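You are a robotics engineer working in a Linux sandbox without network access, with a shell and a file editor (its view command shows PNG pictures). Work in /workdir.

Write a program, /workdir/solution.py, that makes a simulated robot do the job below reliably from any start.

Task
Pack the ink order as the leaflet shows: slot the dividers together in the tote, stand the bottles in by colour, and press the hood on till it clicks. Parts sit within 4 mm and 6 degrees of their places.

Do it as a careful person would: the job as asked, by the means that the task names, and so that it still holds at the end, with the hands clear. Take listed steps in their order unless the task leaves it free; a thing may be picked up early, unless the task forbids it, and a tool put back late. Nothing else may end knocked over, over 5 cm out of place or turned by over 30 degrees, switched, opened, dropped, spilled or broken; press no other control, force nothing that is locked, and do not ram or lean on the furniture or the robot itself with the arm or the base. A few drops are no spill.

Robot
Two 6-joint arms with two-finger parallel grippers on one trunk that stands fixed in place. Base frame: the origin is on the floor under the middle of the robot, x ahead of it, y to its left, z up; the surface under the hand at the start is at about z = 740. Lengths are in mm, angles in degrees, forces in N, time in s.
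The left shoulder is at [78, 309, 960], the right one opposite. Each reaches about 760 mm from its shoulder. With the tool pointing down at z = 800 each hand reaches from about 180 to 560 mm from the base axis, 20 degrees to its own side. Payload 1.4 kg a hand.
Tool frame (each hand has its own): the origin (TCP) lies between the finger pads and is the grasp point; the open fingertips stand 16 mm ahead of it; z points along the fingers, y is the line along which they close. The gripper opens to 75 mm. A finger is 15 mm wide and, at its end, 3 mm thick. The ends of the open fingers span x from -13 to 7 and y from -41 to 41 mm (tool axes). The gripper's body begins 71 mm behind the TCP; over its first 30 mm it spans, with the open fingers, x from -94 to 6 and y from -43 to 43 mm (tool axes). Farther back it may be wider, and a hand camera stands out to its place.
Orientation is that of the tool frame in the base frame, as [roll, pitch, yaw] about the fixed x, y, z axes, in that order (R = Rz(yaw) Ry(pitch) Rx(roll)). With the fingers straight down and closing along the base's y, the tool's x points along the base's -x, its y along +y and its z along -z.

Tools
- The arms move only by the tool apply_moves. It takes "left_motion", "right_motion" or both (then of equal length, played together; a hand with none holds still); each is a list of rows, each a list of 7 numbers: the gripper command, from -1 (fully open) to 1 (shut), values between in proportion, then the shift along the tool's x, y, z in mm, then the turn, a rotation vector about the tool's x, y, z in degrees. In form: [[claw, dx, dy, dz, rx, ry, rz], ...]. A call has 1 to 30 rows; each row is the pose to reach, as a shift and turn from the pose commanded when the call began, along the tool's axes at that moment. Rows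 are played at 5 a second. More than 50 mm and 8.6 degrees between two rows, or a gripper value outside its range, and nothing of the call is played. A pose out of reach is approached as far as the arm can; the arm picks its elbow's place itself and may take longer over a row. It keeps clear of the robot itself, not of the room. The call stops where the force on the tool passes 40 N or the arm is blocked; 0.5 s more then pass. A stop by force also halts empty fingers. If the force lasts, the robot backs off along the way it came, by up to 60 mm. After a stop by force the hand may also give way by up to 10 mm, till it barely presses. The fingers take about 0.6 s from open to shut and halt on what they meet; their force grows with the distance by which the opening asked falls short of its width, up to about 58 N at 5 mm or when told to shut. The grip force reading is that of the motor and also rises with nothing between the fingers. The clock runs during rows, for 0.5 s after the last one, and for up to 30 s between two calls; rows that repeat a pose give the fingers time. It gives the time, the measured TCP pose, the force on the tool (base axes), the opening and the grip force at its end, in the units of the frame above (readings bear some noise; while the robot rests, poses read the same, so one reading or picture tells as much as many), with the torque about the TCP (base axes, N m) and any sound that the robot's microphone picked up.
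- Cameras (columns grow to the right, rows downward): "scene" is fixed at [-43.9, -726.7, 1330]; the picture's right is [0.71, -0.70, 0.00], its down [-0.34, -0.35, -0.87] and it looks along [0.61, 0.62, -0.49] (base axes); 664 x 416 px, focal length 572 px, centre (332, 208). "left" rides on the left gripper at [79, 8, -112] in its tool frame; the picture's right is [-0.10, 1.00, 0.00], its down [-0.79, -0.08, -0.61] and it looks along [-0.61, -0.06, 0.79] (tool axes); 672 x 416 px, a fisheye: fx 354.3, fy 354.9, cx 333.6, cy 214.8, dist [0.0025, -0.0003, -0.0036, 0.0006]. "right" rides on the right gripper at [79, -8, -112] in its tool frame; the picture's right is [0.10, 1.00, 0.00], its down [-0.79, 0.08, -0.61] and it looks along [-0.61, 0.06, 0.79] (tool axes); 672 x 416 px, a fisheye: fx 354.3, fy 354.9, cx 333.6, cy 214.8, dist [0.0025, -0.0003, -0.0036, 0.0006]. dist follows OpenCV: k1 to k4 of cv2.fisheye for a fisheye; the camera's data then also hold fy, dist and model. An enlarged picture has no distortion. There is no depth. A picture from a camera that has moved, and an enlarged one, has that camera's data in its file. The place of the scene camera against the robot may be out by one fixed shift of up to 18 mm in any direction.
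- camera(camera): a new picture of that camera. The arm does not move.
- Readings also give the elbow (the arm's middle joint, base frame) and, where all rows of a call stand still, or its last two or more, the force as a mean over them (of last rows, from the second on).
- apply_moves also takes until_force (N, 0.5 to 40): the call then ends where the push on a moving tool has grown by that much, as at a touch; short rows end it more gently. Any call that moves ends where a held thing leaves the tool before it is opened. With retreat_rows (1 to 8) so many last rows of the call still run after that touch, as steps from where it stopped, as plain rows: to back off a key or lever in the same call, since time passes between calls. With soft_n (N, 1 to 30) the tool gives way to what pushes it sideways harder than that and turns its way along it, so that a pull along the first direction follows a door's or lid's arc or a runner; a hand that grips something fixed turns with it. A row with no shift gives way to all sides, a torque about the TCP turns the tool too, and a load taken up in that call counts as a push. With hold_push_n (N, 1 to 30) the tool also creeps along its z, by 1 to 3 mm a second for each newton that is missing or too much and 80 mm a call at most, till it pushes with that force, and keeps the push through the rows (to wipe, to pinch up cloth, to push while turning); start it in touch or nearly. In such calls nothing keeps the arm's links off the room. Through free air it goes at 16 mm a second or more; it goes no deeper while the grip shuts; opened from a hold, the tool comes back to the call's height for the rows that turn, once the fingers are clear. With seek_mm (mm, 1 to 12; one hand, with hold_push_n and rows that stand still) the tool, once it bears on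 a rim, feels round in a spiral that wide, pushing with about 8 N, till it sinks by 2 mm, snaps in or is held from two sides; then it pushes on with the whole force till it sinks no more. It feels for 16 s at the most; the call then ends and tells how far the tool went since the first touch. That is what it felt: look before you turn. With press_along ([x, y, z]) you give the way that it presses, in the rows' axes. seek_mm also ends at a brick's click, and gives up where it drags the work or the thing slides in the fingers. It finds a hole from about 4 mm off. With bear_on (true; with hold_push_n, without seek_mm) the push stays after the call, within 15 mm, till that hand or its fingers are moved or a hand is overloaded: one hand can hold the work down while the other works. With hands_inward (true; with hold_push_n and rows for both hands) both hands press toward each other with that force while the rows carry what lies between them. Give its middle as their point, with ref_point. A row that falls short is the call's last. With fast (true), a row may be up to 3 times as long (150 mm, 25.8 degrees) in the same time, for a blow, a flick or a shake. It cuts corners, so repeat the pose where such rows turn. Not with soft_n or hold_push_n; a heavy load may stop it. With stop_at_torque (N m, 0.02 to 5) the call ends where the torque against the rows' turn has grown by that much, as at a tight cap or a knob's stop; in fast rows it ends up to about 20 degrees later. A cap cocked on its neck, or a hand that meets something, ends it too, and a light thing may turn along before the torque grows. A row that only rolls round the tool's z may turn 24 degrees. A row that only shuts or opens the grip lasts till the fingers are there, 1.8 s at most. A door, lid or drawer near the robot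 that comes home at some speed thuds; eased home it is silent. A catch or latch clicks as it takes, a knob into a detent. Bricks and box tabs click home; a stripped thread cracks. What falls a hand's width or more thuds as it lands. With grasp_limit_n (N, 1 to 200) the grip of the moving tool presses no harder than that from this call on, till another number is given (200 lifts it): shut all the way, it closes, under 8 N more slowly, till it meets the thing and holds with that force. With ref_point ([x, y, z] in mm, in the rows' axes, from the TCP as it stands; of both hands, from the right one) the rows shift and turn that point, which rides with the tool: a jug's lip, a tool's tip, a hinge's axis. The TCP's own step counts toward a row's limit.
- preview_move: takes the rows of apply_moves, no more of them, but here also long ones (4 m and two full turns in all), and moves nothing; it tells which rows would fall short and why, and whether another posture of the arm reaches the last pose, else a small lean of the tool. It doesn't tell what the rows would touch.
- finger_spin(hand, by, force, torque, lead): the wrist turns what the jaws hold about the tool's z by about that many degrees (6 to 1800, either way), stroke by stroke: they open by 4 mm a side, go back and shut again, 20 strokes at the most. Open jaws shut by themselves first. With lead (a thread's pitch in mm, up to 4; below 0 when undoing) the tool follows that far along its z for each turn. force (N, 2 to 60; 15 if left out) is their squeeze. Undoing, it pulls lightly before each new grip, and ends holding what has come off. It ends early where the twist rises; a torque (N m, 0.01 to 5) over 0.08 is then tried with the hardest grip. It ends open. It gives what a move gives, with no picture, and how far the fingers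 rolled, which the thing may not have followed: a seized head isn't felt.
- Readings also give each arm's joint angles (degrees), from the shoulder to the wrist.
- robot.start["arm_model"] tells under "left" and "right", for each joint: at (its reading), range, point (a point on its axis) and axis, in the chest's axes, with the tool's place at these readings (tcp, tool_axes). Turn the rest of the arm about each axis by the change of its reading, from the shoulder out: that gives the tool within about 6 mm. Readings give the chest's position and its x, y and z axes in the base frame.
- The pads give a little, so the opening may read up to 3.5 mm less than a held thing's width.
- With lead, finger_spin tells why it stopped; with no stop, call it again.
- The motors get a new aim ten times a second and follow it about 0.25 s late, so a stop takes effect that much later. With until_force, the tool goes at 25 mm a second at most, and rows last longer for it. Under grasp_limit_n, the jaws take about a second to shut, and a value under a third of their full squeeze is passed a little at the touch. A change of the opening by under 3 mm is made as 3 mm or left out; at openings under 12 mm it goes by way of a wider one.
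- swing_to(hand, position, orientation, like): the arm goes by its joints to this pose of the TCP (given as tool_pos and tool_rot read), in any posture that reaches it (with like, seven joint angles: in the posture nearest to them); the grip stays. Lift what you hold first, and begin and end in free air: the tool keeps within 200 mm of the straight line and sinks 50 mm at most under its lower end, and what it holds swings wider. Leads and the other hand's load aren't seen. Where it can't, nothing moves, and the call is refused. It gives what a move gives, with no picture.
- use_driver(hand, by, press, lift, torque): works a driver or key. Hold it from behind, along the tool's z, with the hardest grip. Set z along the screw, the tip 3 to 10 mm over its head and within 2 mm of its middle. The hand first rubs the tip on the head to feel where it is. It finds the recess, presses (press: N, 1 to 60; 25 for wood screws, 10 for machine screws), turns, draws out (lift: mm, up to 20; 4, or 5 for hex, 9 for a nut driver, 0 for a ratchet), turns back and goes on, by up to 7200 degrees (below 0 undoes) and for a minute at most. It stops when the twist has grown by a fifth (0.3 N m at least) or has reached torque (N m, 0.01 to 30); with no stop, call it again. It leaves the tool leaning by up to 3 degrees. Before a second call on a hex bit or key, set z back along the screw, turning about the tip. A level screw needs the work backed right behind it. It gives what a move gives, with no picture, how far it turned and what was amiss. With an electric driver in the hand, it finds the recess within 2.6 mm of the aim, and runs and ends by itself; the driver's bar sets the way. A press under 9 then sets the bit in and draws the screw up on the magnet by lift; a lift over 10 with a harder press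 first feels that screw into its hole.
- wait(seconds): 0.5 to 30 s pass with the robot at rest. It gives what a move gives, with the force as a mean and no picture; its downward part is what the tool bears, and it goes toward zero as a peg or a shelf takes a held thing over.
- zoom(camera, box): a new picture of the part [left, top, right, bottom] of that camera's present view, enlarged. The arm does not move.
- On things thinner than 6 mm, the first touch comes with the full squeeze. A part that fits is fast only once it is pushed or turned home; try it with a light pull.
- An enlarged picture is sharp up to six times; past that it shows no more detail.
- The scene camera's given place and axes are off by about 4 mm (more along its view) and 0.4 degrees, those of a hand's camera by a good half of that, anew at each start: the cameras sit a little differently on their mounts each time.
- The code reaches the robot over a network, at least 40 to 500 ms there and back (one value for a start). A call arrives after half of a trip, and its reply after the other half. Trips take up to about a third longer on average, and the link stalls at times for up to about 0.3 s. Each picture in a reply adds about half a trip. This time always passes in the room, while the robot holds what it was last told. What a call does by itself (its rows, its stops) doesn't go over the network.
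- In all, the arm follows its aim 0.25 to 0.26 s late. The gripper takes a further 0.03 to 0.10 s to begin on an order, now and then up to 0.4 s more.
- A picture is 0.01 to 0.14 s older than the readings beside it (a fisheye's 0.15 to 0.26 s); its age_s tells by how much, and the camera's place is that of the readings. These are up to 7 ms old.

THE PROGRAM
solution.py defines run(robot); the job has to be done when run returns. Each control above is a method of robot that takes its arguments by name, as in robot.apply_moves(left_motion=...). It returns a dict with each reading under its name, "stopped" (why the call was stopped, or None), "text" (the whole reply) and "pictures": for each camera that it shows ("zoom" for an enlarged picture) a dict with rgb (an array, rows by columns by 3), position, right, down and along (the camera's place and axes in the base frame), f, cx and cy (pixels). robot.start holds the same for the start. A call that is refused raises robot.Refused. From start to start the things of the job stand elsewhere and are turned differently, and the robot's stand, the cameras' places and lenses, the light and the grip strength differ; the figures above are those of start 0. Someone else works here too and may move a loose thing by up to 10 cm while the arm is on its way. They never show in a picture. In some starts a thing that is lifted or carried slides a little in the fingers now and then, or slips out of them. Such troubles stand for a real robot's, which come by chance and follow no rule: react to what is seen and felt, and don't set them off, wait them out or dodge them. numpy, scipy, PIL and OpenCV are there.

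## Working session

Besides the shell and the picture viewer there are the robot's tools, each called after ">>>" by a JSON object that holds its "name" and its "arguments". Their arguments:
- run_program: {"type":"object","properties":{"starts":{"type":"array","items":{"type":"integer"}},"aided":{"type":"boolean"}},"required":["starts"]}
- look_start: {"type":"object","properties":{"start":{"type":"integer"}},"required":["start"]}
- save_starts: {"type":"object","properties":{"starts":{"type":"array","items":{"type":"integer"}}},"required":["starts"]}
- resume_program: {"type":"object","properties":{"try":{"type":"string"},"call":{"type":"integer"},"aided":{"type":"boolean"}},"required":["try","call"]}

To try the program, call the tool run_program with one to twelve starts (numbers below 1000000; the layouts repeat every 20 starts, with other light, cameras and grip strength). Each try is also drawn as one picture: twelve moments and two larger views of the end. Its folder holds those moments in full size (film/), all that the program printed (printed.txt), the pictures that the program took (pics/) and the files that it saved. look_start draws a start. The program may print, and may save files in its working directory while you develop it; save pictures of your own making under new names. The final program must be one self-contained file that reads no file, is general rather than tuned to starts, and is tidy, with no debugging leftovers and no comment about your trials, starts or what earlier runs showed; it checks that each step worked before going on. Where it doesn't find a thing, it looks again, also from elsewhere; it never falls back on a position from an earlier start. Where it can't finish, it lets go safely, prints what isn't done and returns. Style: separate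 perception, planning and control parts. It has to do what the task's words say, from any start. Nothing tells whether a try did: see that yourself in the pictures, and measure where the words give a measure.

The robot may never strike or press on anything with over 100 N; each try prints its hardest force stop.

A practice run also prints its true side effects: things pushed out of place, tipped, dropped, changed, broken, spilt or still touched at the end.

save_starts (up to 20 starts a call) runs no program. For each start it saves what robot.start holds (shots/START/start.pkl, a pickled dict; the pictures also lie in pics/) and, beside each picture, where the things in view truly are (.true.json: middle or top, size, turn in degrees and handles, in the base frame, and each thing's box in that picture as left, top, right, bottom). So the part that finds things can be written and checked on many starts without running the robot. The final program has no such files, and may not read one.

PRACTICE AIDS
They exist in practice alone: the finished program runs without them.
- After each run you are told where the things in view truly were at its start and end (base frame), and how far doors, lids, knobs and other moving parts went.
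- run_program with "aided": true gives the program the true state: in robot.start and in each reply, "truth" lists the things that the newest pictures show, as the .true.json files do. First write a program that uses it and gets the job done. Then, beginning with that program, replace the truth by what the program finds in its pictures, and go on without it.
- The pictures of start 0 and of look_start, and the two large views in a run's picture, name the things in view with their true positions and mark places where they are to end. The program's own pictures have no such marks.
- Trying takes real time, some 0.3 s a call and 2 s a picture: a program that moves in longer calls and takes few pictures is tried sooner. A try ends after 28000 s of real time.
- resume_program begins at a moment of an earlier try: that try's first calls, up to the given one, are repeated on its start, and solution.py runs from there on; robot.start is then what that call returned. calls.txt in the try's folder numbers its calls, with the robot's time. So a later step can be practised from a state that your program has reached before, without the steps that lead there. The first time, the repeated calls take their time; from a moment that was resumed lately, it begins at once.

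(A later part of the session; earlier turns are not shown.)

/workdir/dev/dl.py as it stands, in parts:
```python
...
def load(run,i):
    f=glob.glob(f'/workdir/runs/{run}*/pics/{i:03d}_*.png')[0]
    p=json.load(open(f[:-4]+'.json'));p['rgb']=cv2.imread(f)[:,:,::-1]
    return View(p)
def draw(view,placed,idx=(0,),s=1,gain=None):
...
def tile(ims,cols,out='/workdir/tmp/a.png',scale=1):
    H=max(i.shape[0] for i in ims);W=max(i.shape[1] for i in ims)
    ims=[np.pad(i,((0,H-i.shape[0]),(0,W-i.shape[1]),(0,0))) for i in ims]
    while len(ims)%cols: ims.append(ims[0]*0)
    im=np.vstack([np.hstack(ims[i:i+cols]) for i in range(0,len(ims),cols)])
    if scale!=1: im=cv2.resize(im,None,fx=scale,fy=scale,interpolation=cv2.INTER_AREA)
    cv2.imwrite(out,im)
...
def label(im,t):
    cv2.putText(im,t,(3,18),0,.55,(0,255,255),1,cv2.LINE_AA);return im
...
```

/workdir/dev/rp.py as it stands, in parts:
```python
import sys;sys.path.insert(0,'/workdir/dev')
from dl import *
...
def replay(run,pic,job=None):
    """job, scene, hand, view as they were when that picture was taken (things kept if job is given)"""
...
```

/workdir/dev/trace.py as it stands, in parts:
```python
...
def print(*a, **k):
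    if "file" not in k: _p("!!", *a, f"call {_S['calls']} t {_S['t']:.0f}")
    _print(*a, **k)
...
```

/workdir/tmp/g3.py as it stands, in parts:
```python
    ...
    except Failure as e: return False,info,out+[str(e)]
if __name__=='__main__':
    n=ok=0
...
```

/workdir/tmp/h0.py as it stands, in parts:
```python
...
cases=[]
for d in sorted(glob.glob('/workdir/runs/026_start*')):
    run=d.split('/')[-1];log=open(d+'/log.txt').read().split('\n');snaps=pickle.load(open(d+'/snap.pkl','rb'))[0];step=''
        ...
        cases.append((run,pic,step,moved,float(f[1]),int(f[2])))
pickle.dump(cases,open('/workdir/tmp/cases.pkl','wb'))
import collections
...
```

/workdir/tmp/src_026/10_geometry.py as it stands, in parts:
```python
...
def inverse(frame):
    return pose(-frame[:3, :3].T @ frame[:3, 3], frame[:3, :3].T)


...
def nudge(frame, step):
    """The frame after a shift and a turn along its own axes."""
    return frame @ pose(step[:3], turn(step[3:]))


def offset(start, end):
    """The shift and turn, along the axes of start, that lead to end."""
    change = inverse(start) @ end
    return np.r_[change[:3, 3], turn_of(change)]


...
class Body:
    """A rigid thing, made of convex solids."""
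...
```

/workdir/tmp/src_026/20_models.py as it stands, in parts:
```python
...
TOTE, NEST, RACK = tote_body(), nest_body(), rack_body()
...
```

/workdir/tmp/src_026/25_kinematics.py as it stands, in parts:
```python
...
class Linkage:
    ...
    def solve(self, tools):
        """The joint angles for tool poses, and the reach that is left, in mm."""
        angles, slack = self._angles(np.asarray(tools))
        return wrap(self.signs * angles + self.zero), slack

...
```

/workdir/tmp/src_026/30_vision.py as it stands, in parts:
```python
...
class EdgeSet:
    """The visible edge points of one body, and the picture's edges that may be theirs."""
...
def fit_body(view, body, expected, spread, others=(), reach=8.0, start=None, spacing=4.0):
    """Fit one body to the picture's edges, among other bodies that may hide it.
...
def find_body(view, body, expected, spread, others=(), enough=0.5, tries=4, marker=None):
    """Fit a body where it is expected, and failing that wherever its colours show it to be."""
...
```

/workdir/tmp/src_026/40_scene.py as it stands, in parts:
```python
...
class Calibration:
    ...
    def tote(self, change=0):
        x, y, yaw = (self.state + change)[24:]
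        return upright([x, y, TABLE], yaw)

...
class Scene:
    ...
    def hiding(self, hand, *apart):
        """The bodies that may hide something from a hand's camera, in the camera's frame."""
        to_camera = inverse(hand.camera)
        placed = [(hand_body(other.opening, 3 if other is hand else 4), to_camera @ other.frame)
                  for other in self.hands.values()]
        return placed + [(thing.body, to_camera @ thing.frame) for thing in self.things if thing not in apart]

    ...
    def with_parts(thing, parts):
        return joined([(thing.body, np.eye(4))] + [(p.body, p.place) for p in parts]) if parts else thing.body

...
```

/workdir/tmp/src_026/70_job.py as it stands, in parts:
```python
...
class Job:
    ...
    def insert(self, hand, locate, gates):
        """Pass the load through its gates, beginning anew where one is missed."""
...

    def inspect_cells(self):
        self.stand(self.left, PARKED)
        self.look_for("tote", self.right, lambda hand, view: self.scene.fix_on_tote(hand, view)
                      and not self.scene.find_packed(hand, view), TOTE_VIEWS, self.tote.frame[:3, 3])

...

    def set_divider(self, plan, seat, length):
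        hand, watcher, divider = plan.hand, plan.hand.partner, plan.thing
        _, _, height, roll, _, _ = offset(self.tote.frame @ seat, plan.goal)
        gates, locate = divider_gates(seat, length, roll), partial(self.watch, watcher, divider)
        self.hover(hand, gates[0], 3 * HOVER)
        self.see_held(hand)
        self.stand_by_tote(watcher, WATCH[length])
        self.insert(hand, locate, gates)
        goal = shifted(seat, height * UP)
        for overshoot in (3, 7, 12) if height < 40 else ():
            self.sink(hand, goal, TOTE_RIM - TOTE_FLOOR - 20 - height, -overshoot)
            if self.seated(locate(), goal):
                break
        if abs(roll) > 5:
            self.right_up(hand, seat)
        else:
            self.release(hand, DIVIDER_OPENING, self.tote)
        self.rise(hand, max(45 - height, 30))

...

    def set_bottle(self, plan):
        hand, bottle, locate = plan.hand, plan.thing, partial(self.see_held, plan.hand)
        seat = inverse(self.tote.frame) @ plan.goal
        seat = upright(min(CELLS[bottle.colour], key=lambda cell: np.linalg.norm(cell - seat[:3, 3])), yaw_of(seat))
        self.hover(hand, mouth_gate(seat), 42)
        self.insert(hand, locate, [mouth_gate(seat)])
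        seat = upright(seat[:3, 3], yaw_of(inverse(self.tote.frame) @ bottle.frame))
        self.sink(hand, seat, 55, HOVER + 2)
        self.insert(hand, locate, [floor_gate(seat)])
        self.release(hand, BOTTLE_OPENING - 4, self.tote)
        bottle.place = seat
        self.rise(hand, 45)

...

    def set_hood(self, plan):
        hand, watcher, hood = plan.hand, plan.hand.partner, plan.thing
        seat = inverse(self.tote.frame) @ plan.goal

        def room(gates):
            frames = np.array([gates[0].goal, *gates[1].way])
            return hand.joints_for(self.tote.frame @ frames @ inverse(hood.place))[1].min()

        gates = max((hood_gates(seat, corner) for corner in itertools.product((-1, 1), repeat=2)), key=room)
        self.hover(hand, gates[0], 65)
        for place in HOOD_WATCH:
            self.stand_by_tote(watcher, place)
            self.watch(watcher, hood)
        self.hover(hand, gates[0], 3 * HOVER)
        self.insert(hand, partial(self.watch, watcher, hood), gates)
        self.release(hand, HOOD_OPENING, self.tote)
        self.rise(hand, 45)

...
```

```bash
cd /workdir && export OMP_NUM_THREADS=1 && cat > tmp/h1.py <<'E'
import sys;sys.path.insert(0,'/workdir/dev')
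from rp import *
def best_starts(view, body, expected, spread, others, reach=18.0, K=60, cand=14, top=3, wide=2.0):
    EdgeSet.CANDIDATES=cand
    edges = EdgeSet(view, [(body, expected), *others], 0, reach, 5.0)
    EdgeSet.CANDIDATES=6
    if len(edges.points)<8: return []
    slopes = np.array([edges.moved(nudge(expected, 0.01 * e)) for e in np.eye(6)]) / 0.01
    prior=np.linalg.inv(spread)
    steps = np.random.default_rng(0).multivariate_normal(np.zeros(6), spread*wide, K)
    for blur in (3.5,2.8,2.2,1.7,1.3,1.0,1.0):
        sigma = np.maximum(blur * edges.scale, 0.8)[:, None]
        gaps = edges.places - (steps@slopes)[..., None]
        belief = edges.merits * np.exp(-0.5 * (gaps / sigma) ** 2)
        total = belief.sum(-1)
        g,w=(belief * gaps).sum(-1) / (total + 1e-9), total / (total + 0.15) / sigma[:, 0] ** 2*5/12
        info=prior+(slopes*w[:,None])@slopes.T
        steps=steps+np.linalg.solve(info,((w*g)@slopes.T-steps@prior)[...,None])[...,0]
    gaps = edges.places - (steps@slopes)[..., None]
    score=(edges.merits*np.exp(-.5*(gaps/np.maximum(edges.scale,1.2)[:,None])**2)).max(-1).sum(-1)-0.5*np.sum(steps@prior*steps,1)
    out=[]
    for k in np.argsort(-score):
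        if all(np.abs((steps[k]-steps[j])@slopes/edges.scale).max()>3 for j in out): out.append(k)
        if len(out)==top: break
    return [(nudge(expected,steps[k]),score[k]) for k in out]
if __name__=='__main__':
  cases=pickle.load(open('/workdir/tmp/cases.pkl','rb'))
  cases=[c for c in cases if (c[3]>8 and c[2] in('set_bottle','set_divider','set_hood','inspect_cells') ) or c[4]<.42][int(sys.argv[1])::2]
  res=[]
  for run,pic,step,moved,s0,n0 in cases:
    job,sc,h,v=replay(run,pic);exp=inverse(h.camera)@sc.tote.frame
    spread=sc.spread(h,sc.tote.frame,[2,2,2,.6,.6,.6],True)
    parts=sc.dividers if all(d.holder is sc.tote for d in sc.dividers) else []
    oth,body=sc.hiding(h,sc.tote,*parts),sc.with_parts(sc.tote,parts);B=Body(body.solids+NEST.solids)
    t0=time.process_time();f0=find_body(v,B,exp,spread,oth,.45);t1=time.process_time()
    st=best_starts(v,B,exp,spread,oth);t2=time.process_time()
    fs=[fit_body(v,B,exp,spread,oth,4.0,start=s) for s,_ in st]
    if not fs: continue
    b=max(fs+[f0],key=lambda f:f.support)
    res.append((run,pic,step,moved,exp,spread,f0,fs,[x for _,x in st]))
    dd=lambda f:np.abs(offset(b.frame,f.frame)[:3]).max()
    e=offset(exp,b.frame)
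    print(run[-2:],pic,step,'mv%.0f'%moved,'sd',np.sqrt(np.diag(spread))[:3].round(1),'err',e[:3].round(1),'m%.1f'%np.sqrt(e@np.linalg.inv(spread)@e),f'n{f0.points} old {f0.support:.2f}({dd(f0):.1f}) new',*[f'{f.support:.2f}({dd(f):.1f},{x[1]:.0f})' for f,x in zip(fs,st)],f't {t1-t0:.2f} {t2-t1:.2f}','OLDBAD'*int(dd(f0)>1.5),'NEWBAD'*int(dd(fs[0])>1.5),flush=True)
  pickle.dump([(r[:6],(r[6].frame,r[6].support),[(f.frame,f.support) for f in r[7]]) for r in res],open(f'/workdir/tmp/h1_{sys.argv[1]}.pkl','wb'))
E
(timeout 560 python tmp/h1.py 0 > tmp/h1_0.txt 2>&1 & timeout 560 python tmp/h1.py 1 > tmp/h1_1.txt 2>&1; wait); cat tmp/h1_?.txt | wc -l; grep -h BAD tmp/h1_?.txt | sort | cut -c1-200; head -5 tmp/h1_0.txt
```

```text
460
64 18 set_divider mv95 sd [17.1 12.5 14.4] err [ 0.  -2.9 -0.3] m0.8 n723 old 0.65(0.0) new 0.48(2.5,283) 0.46(5.1,260) 0.39(4.9,248) t 0.13 0.10  NEWBAD
65 43 set_divider mv44 sd [8.1 7.9 7. ] err [ 1.4 -6.1 -2. ] m1.1 n735 old 0.47(4.8) new 0.61(0.1,344) 0.61(0.0,318) 0.44(9.2,256) t 0.10 0.07 OLDBAD 
66 14 set_divider mv81 sd [15.2 12.3 12.8] err [ -2.7 -12.2   4.1] m3.8 n776 old 0.63(0.0) new 0.35(11.6,242) 0.34(7.0,227) 0.27(14.8,180) t 0.46 0.08  NEWBAD
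66 47 set_divider mv55 sd [13.4 16.  11.1] err [ 7.5 -0.6  3.8] m3.5 n819 old 0.58(0.0) new 0.25(2.3,155) 0.50(5.2,144) 0.51(3.4,132) t 0.47 0.08  NEWBAD
67 128 set_bottle mv92 sd [14.1 12.  12. ] err [3.6 6.8 2.7] m1.4 n513 old 0.27(10.8) new 0.39(1.4,118) 0.42(0.0,110) 0.30(3.8,92) t 1.51 0.06 OLDBAD 
67 129 set_bottle mv3 sd [13.7 11.9 12. ] err [4.1 5.1 2.7] m1.2 n438 old 0.28(9.6) new 0.45(0.0,143) 0.28(3.9,92) 0.21(8.6,89) t 1.43 0.06 OLDBAD 
67 130 set_bottle mv1 sd [13.8 11.9 12. ] err [5.2 7.4 1.1] m2.4 n467 old 0.26(6.7) new 0.37(0.0,105) 0.37(0.1,104) 0.23(9.8,90) t 1.34 0.06 OLDBAD 
67 131 set_bottle mv0 sd [13.8 11.9 12.1] err [6.3 6.7 1.5] m1.5 n505 old 0.35(1.8) new 0.36(0.0,98) 0.23(11.4,92) 0.26(6.7,89) t 1.39 0.06 OLDBAD 
67 178 set_bottle mv124 sd [15.1 15.2 14.5] err [1.  9.  3.2] m1.4 n199 old 0.41(7.6) new 0.51(0.0,79) 0.49(1.0,64) 0.36(4.3,62) t 1.01 0.04 OLDBAD 
67 227 inspect_cells mv88 sd [12.3  7.4  7.9] err [-3.1 -3.6 -1.4] m1.6 n854 old 0.46(3.0) new 0.53(0.0,322) 0.51(0.3,221) 0.38(3.6,212) t 0.21 0.10 OLDBAD 
68 13 set_divider mv93 sd [16.5 11.7 13.2] err [-4.1 -4.8 -1.2] m0.9 n798 old 0.64(0.0) new 0.36(6.8,221) 0.44(3.7,208) 0.25(15.9,187) t 0.11 0.08  NEWBAD
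68 149 set_bottle mv111 sd [15.3 11.9 15.1] err [5.  5.8 5.3] m0.6 n594 old 0.35(2.6) new 0.51(0.0,121) 0.30(8.0,105) 0.27(14.7,90) t 1.58 0.06 OLDBAD 
68 207 set_bottle mv47 sd [10.2 11.6  8.4] err [5.3 7.6 1.6] m0.9 n207 old 0.18(5.8) new 0.43(0.0,77) 0.44(0.0,73) 0.44(0.0,69) t 1.07 0.04 OLDBAD 
68 208 set_bottle mv4 sd [ 9.9 11.3  8.5] err [8.1 5.7 1.8] m1.5 n266 old 0.35(0.0) new 0.29(9.8,44) 0.27(3.6,44) 0.22(2.4,41) t 1.05 0.04  NEWBAD
68 209 set_bottle mv1 sd [10.  11.3  8.6] err [13.   5.6 -2.7] m2.3 n176 old 0.37(0.0) new 0.34(4.6,44) 0.35(4.5,44) 0.24(14.8,41) t 1.02 0.04  NEWBAD
68 228 set_bottle mv16 sd [3.4 3.5 3.1] err [-0.  -1.2 -0.1] m1.1 n552 old 0.51(4.0) new 0.52(0.0,257) 0.51(3.9,250) 0.46(3.2,234) t 0.15 0.07 OLDBAD 
69 122 set_bottle mv98 sd [14.2 11.2 12.9] err [ 4.4 -0.1  1.6] m0.4 n507 old 0.35(2.9) new 0.53(0.0,173) 0.28(5.7,116) 0.44(0.5,107) t 1.26 0.05 OLDBAD 
69 138 set_bottle mv61 sd [9.2 7.5 8.7] err [2.2 3.9 0.8] m1.1 n641 old 0.38(2.2) new 0.46(0.0,176) 0.37(3.0,164) 0.33(2.7,156) t 1.59 0.08 OLDBAD 
69 17 set_divider mv82 sd [16.2 11.9 12.7] err [ 0.1 -7.6  3. ] m1.7 n870 old 0.59(0.0) new 0.44(2.2,259) 0.36(14.2,201) 0.27(11.7,171) t 0.57 0.07  NEWBAD
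69 195 set_bottle mv43 sd [7.7 8.9 6.3] err [-1.   3.9  1.2] m1.7 n743 old 0.41(1.2) new 0.39(2.6,241) 0.42(0.5,235) 0.52(0.0,230) t 1.83 0.08  NEWBAD
69 207 set_bottle mv48 sd [10.1 11.8  7.6] err [-3.2  2.6  0.6] m1.4 n948 old 0.54(1.9) new 0.63(1.1,469) 0.64(0.0,349) 0.45(3.3,321) t 0.23 0.12 OLDBAD 
70 41 set_divider mv61 sd [13.6 16.  11.9] err [-4.6  1.4  1.8] m0.7 n790 old 0.66(0.0) new 0.51(9.4,361) 0.57(2.8,309) 0.49(12.4,299) t 0.09 0.07  NEWBAD
70 42 set_divider mv44 sd [8.  7.9 7.1] err [ 2.7 -8.3 -1.7] m1.6 n707 old 0.48(8.9) new 0.63(0.0,382) 0.63(0.4,354) 0.48(5.0,324) t 0.10 0.07 OLDBAD 
72 203 set_bottle mv12 sd [2.8 2.5 2.8] err [ 1.4 -2.7 -0.9] m2.6 n748 old 0.43(1.6) new 0.51(0.2,300) 0.52(0.0,291) 0.49(1.1,270) t 0.64 0.09 OLDBAD 
72 83 set_bottle mv26 sd [4.2 3.8 3.7] err [-4.3 -0.1 -0.2] m1.6 n875 old 0.36(2.5) new 0.50(0.0,403) 0.43(0.4,320) 0.48(1.1,318) t 1.75 0.09 OLDBAD 
72 88 set_bottle mv80 sd [13.3 12.3 11.4] err [ 5.6  4.6 -2.1] m1.0 n994 old 0.55(0.0) new 0.30(10.8,243) 0.30(1.7,219) 0.31(3.4,219) t 0.70 0.10  NEWBAD
74 14 set_divider mv88 sd [15.7 11.4 12. ] err [-3.4 -1.6 -2.9] m1.5 n310 old 0.36(10.3) new 0.48(0.0,95) 0.45(3.2,88) 0.42(4.1,83) t 1.23 0.04 OLDBAD 
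74 141 set_bottle mv112 sd [15.6 12.5 16.6] err [4.4 5.  5. ] m1.7 n549 old 0.37(0.0) new 0.23(6.7,95) 0.33(1.8,95) 0.27(12.9,94) t 1.39 0.06  NEWBAD
74 25 set_divider mv62 sd [19.4 15.9 15.9] err [-7.8 -6.6 -6.7] m1.1 n763 old 0.48(0.0) new 0.47(1.8,301) 0.27(28.8,185) 0.30(17.9,176) t 0.47 0.07  NEWBAD
74 84 set_bottle mv47 sd [10.4  9.4  8.1] err [3.1 7.7 3.6] m1.5 n725 old 0.40(1.7) new 0.51(0.1,209) 0.51(0.0,173) 0.50(0.1,169) t 1.83 0.07 OLDBAD 
75 130 set_bottle mv99 sd [14.5 12.3 13. ] err [-3.4  7.7  3.9] m1.2 n462 old 0.27(9.9) new 0.45(0.0,141) 0.45(0.0,115) 0.32(2.0,84) t 1.21 0.05 OLDBAD 
75 131 set_bottle mv4 sd [14.  12.1 12.9] err [-2.7  6.4  3.5] m1.2 n443 old 0.24(9.3) new 0.43(0.0,164) 0.44(0.0,150) 0.29(2.7,110) t 1.18 0.06 OLDBAD 
75 132 set_bottle mv0 sd [14.1 12.2 13. ] err [-2.3  6.   4.1] m1.2 n437 old 0.22(10.0) new 0.44(0.0,164) 0.41(1.0,131) 0.42(0.5,130) t 1.11 0.05 OLDBAD 
75 133 set_bottle mv2 sd [14.2 12.3 13. ] err [-2.5  6.   3.5] m1.1 n441 old 0.20(4.2) new 0.46(0.0,171) 0.25(3.4,101) 0.23(4.0,97) t 1.17 0.05 OLDBAD 
75 134 set_bottle mv1 sd [14.1 12.2 13.1] err [-2.8  5.5  3.5] m0.9 n432 old 0.19(4.2) new 0.46(0.0,169) 0.43(0.0,137) 0.26(3.2,105) t 1.14 0.05 OLDBAD 
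75 135 set_bottle mv1 sd [14.2 12.3 13.1] err [-2.1  5.5  4.2] m1.1 n448 old 0.20(4.4) new 0.46(0.0,167) 0.45(0.1,126) 0.22(9.5,93) t 1.18 0.05 OLDBAD 
75 136 set_bottle mv2 sd [14.  12.2 13.1] err [-2.8  6.1  2.8] m0.9 n428 old 0.25(5.3) new 0.36(0.0,123) 0.35(1.5,119) 0.24(5.5,110) t 1.17 0.05 OLDBAD 
75 137 set_bottle mv22 sd [14.  12.1 13.7] err [-2.   7.7  2.7] m1.1 n315 old 0.21(5.9) new 0.33(0.0,109) 0.32(0.1,104) 0.28(0.5,95) t 1.04 0.05 OLDBAD 
75 138 set_bottle mv0 sd [14.  12.1 13.7] err [-1.5  6.8  4. ] m1.0 n332 old 0.29(2.6) new 0.39(0.0,104) 0.37(0.9,103) 0.31(2.4,96) t 1.09 0.05 OLDBAD 
75 139 set_bottle mv8 sd [14.2 12.2 14.1] err [-1.6  8.   4.4] m1.1 n312 old 0.30(4.3) new 0.37(0.0,102) 0.33(0.1,97) 0.31(1.5,96) t 1.02 0.05 OLDBAD 
75 143 set_bottle mv4 sd [19.7 14.9 19.7] err [-2.4  6.3  2.9] m0.7 n538 old 0.28(2.5) new 0.38(0.0,165) 0.34(2.0,109) 0.22(7.7,107) t 1.36 0.07 OLDBAD 
75 144 set_bottle mv1 sd [19.6 14.9 19.7] err [-1.6  6.2  1.7] m0.7 n517 old 0.34(1.8) new 0.38(0.0,121) 0.21(4.7,100) 0.28(3.7,100) t 1.43 0.06 OLDBAD 
75 145 set_bottle mv18 sd [19.1 14.8 20. ] err [-3.4  6.4  2.9] m0.8 n288 old 0.26(7.0) new 0.38(0.0,107) 0.30(0.1,101) 0.27(3.1,91) t 1.22 0.05 OLDBAD 
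75 146 set_bottle mv0 sd [19.  14.8 20. ] err [-2.7  5.3  2.8] m0.7 n351 old 0.30(2.2) new 0.37(0.0,116) 0.27(0.2,104) 0.28(3.0,88) t 1.41 0.07 OLDBAD 
75 147 set_bottle mv0 sd [19.1 14.8 20.1] err [-2.9  5.2  1.9] m1.9 n344 old 0.30(2.8) new 0.31(0.0,113) 0.27(2.7,105) 0.23(5.4,84) t 1.21 0.06 OLDBAD 
75 154 set_bottle mv2 sd [2.3 2.3 2.5] err [ 0.5 -0.1  0.7] m0.8 n1096 old 0.39(0.3) new 0.39(1.5,349) 0.40(2.4,344) 0.40(0.0,339) t 1.93 0.10  NEWBAD
75 156 set_bottle mv4 sd [2.5 2.5 2.5] err [ 1.8  1.  -1.4] m1.6 n951 old 0.40(1.6) new 0.40(0.0,328) 0.40(1.5,323) 0.38(0.2,313) t 2.00 0.10 OLDBAD 
75 157 set_bottle mv1 sd [2.4 2.3 2.5] err [ 1.2  1.  -2.2] m1.8 n936 old 0.39(1.7) new 0.40(0.0,347) 0.40(1.7,341) 0.38(0.1,333) t 1.96 0.09 OLDBAD 
75 184 set_bottle mv2 sd [2.4 2.4 2.5] err [2.8 2.6 4.2] m2.4 n174 old 0.36(5.7) new 0.45(0.0,69) 0.42(0.9,65) 0.42(3.8,64) t 0.87 0.04 OLDBAD 
75 202 set_bottle mv47 sd [10.  11.7  6.9] err [ 3.9 16.6 -4.3] m2.4 n697 old 0.26(15.5) new 0.42(0.0,182) 0.37(1.5,172) 0.29(11.8,163) t 1.89 0.09 OLDBAD 
75 203 set_bottle mv4 sd [ 9.7 11.6  7.1] err [ 3.6 14.9 -5.1] m2.3 n735 old 0.24(15.0) new 0.43(0.0,188) 0.43(0.3,161) 0.41(1.2,160) t 1.73 0.07 OLDBAD 
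75 204 set_bottle mv1 sd [ 9.7 11.6  7.2] err [ 3.4 14.1 -5.1] m2.1 n691 old 0.26(14.0) new 0.43(0.0,194) 0.33(7.6,167) 0.32(6.6,166) t 1.75 0.08 OLDBAD 
75 205 set_bottle mv1 sd [ 9.8 11.7  7.3] err [ 4.2 13.8 -4.6] m2.1 n676 old 0.27(13.0) new 0.39(0.8,198) 0.43(0.0,195) 0.43(0.2,175) t 1.91 0.08 OLDBAD 
75 206 set_bottle mv2 sd [ 9.8 11.6  7.5] err [ 4.8 14.  -5.7] m2.3 n781 old 0.23(13.1) new 0.43(0.1,202) 0.41(1.0,202) 0.44(0.0,184) t 1.70 0.08 OLDBAD 
75 207 set_bottle mv23 sd [ 9.8 11.9  8.1] err [ 1.6 10.2 -6.5] m2.2 n567 old 0.32(5.6) new 0.41(3.6,203) 0.40(3.6,191) 0.42(0.0,162) t 1.54 0.07 OLDBAD NEWBAD
75 208 set_bottle mv2 sd [2.4 2.4 2.5] err [ 1.1  4.  -2.1] m2.2 n558 old 0.39(2.0) new 0.44(0.1,230) 0.40(3.6,198) 0.45(0.0,194) t 1.40 0.06 OLDBAD 
75 232 set_bottle mv66 sd [7.3 7.1 8.1] err [-1.7 -2.8  1.4] m1.0 n515 old 0.54(2.7) new 0.54(2.6,268) 0.55(0.0,258) 0.53(2.7,251) t 0.14 0.07 OLDBAD NEWBAD
75 245 set_bottle mv66 sd [10.8  9.5  8.9] err [-5.4 -4.3 -0.8] m1.2 n496 old 0.43(2.0) new 0.37(10.5,166) 0.42(2.4,160) 0.43(0.0,152) t 1.34 0.06 OLDBAD NEWBAD
75 72 set_bottle mv109 sd [14.  12.4 14.3] err [-7.7 14.4 -2.6] m1.9 n744 old 0.34(0.0) new 0.16(6.1,78) 0.25(6.1,76) 0.23(8.0,74) t 1.69 0.08  NEWBAD
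76 124 set_bottle mv102 sd [14.1 11.2 13.1] err [-5.1  5.5  0.5] m1.3 n527 old 0.39(3.1) new 0.50(1.6,191) 0.41(1.3,176) 0.50(0.0,172) t 1.39 0.06 OLDBAD NEWBAD
76 14 set_divider mv91 sd [16.  11.8 12.5] err [ 2.9 -0.8 -0.9] m0.8 n844 old 0.63(0.0) new 0.42(2.5,258) 0.40(1.4,247) 0.30(11.8,197) t 0.10 0.08  NEWBAD
76 143 set_bottle mv22 sd [4.1 3.5 3.5] err [-2.9 -1.6  1.5] m2.5 n414 old 0.44(2.7) new 0.44(2.7,181) 0.46(0.9,175) 0.47(0.0,159) t 1.25 0.05 OLDBAD NEWBAD
76 43 set_divider mv54 sd [13.  15.2 10.6] err [-2.4  4.1  1. ] m0.6 n822 old 0.64(0.0) new 0.51(6.4,314) 0.33(13.1,234) 0.36(3.0,224) t 0.09 0.07  NEWBAD
76 76 set_bottle mv95 sd [12.9 11.9 11.6] err [-8.4 14.8 -2.5] m1.8 n837 old 0.42(0.0) new 0.17(8.0,102) 0.24(8.1,95) 0.12(11.9,92) t 1.91 0.09  NEWBAD
77 13 set_divider mv89 sd [16.4 11.7 13. ] err [-1.5 -1.7 -0.2] m0.6 n800 old 0.62(0.0) new 0.41(2.8,249) 0.24(15.7,191) 0.28(6.8,175) t 0.09 0.07  NEWBAD
77 195 set_bottle mv68 sd [11.9 12.9  9.5] err [-2.  -3.6  4.7] m0.9 n213 old 0.41(6.3) new 0.48(0.0,86) 0.48(1.1,76) 0.41(1.6,73) t 0.30 0.03 OLDBAD 
77 224 set_bottle mv53 sd [10.7  9.7  8.5] err [ -5.6 -10.   -0.4] m2.3 n662 old 0.49(3.7) new 0.51(1.5,338) 0.50(1.8,313) 0.52(0.0,297) t 0.67 0.10 OLDBAD NEWBAD
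77 234 set_bottle mv23 sd [4.2 3.6 3.8] err [-1.2  3.6  0.9] m1.3 n555 old 0.55(1.5) new 0.60(0.1,293) 0.61(0.0,280) 0.54(4.8,269) t 0.14 0.07 OLDBAD 
77 240 set_bottle mv61 sd [12.6 14.4  8.7] err [3.6 3.4 2.1] m0.9 n517 old 0.38(17.4) new 0.54(0.0,298) 0.53(0.0,284) 0.37(10.1,201) t 1.66 0.08 OLDBAD 
77 76 set_bottle mv109 sd [14.3 12.6 14.8] err [1.8 4.7 3. ] m0.8 n798 old 0.44(2.3) new 0.58(0.0,255) 0.34(7.2,209) 0.29(7.5,188) t 1.75 0.08 OLDBAD 
64 18 set_divider mv95 sd [17.1 12.5 14.4] err [ 0.  -2.9 -0.3] m0.8 n723 old 0.65(0.0) new 0.48(2.5,283) 0.46(5.1,260) 0.39(4.9,248) t 0.13 0.10  NEWBAD
64 44 set_divider mv70 sd [13.7 16.4 12.7] err [ 1.3  2.2 -2.1] m0.8 n624 old 0.58(0.2) new 0.58(0.0,308) 0.39(9.7,255) 0.37(8.3,181) t 0.12 0.07  
64 55 set_divider mv50 sd [ 9.  10.1 10. ] err [0.7 2.1 2.2] m1.5 n865 old 0.64(0.1) new 0.64(0.0,425) 0.49(6.9,339) 0.54(1.7,313) t 0.13 0.09  
64 83 set_bottle mv103 sd [14.2 13.5 12.9] err [7.6 1.2 3.2] m0.8 n907 old 0.58(0.0) new 0.59(0.0,321) 0.43(0.3,238) 0.59(0.0,230) t 0.68 0.09  
64 96 set_bottle mv57 sd [10.5 10.8  8.3] err [-0.2  1.2 -0.2] m0.6 n922 old 0.61(0.0) new 0.61(0.0,470) 0.61(0.0,442) 0.37(2.4,239) t 0.16 0.10  
```

```bash
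cd /workdir && export OMP_NUM_THREADS=1 && cat > tmp/h2.py <<'E'
import sys;sys.path.insert(0,'/workdir/tmp')
from h1 import *
ims=[]
for a in sys.argv[1:]:
    s,pic=a.split(':');run='026_start'+s;pic=int(pic)
    job,sc,h,v=replay(run,pic);exp=inverse(h.camera)@sc.tote.frame
    spread=sc.spread(h,sc.tote.frame,[2,2,2,.6,.6,.6],True)
    parts=sc.dividers if all(d.holder is sc.tote for d in sc.dividers) else []
    oth,body=sc.hiding(h,sc.tote,*parts),sc.with_parts(sc.tote,parts);B=Body(body.solids+NEST.solids)
    fs=[find_body(v,B,exp,spread,oth,.45)]+[fit_body(v,B,exp,spread,oth,4.0,start=s) for s,_ in best_starts(v,B,exp,spread,oth)]
    b=max(fs,key=lambda f:f.support)
    ims.append(label(draw(v,[(B,b.frame),*oth]),a+' %.2f'%b.support))
tile(ims,3,scale=.8)
E
python tmp/h2.py 75:130 75:137 75:72 74:141 68:208 75:202
```

```text
(no output)
```

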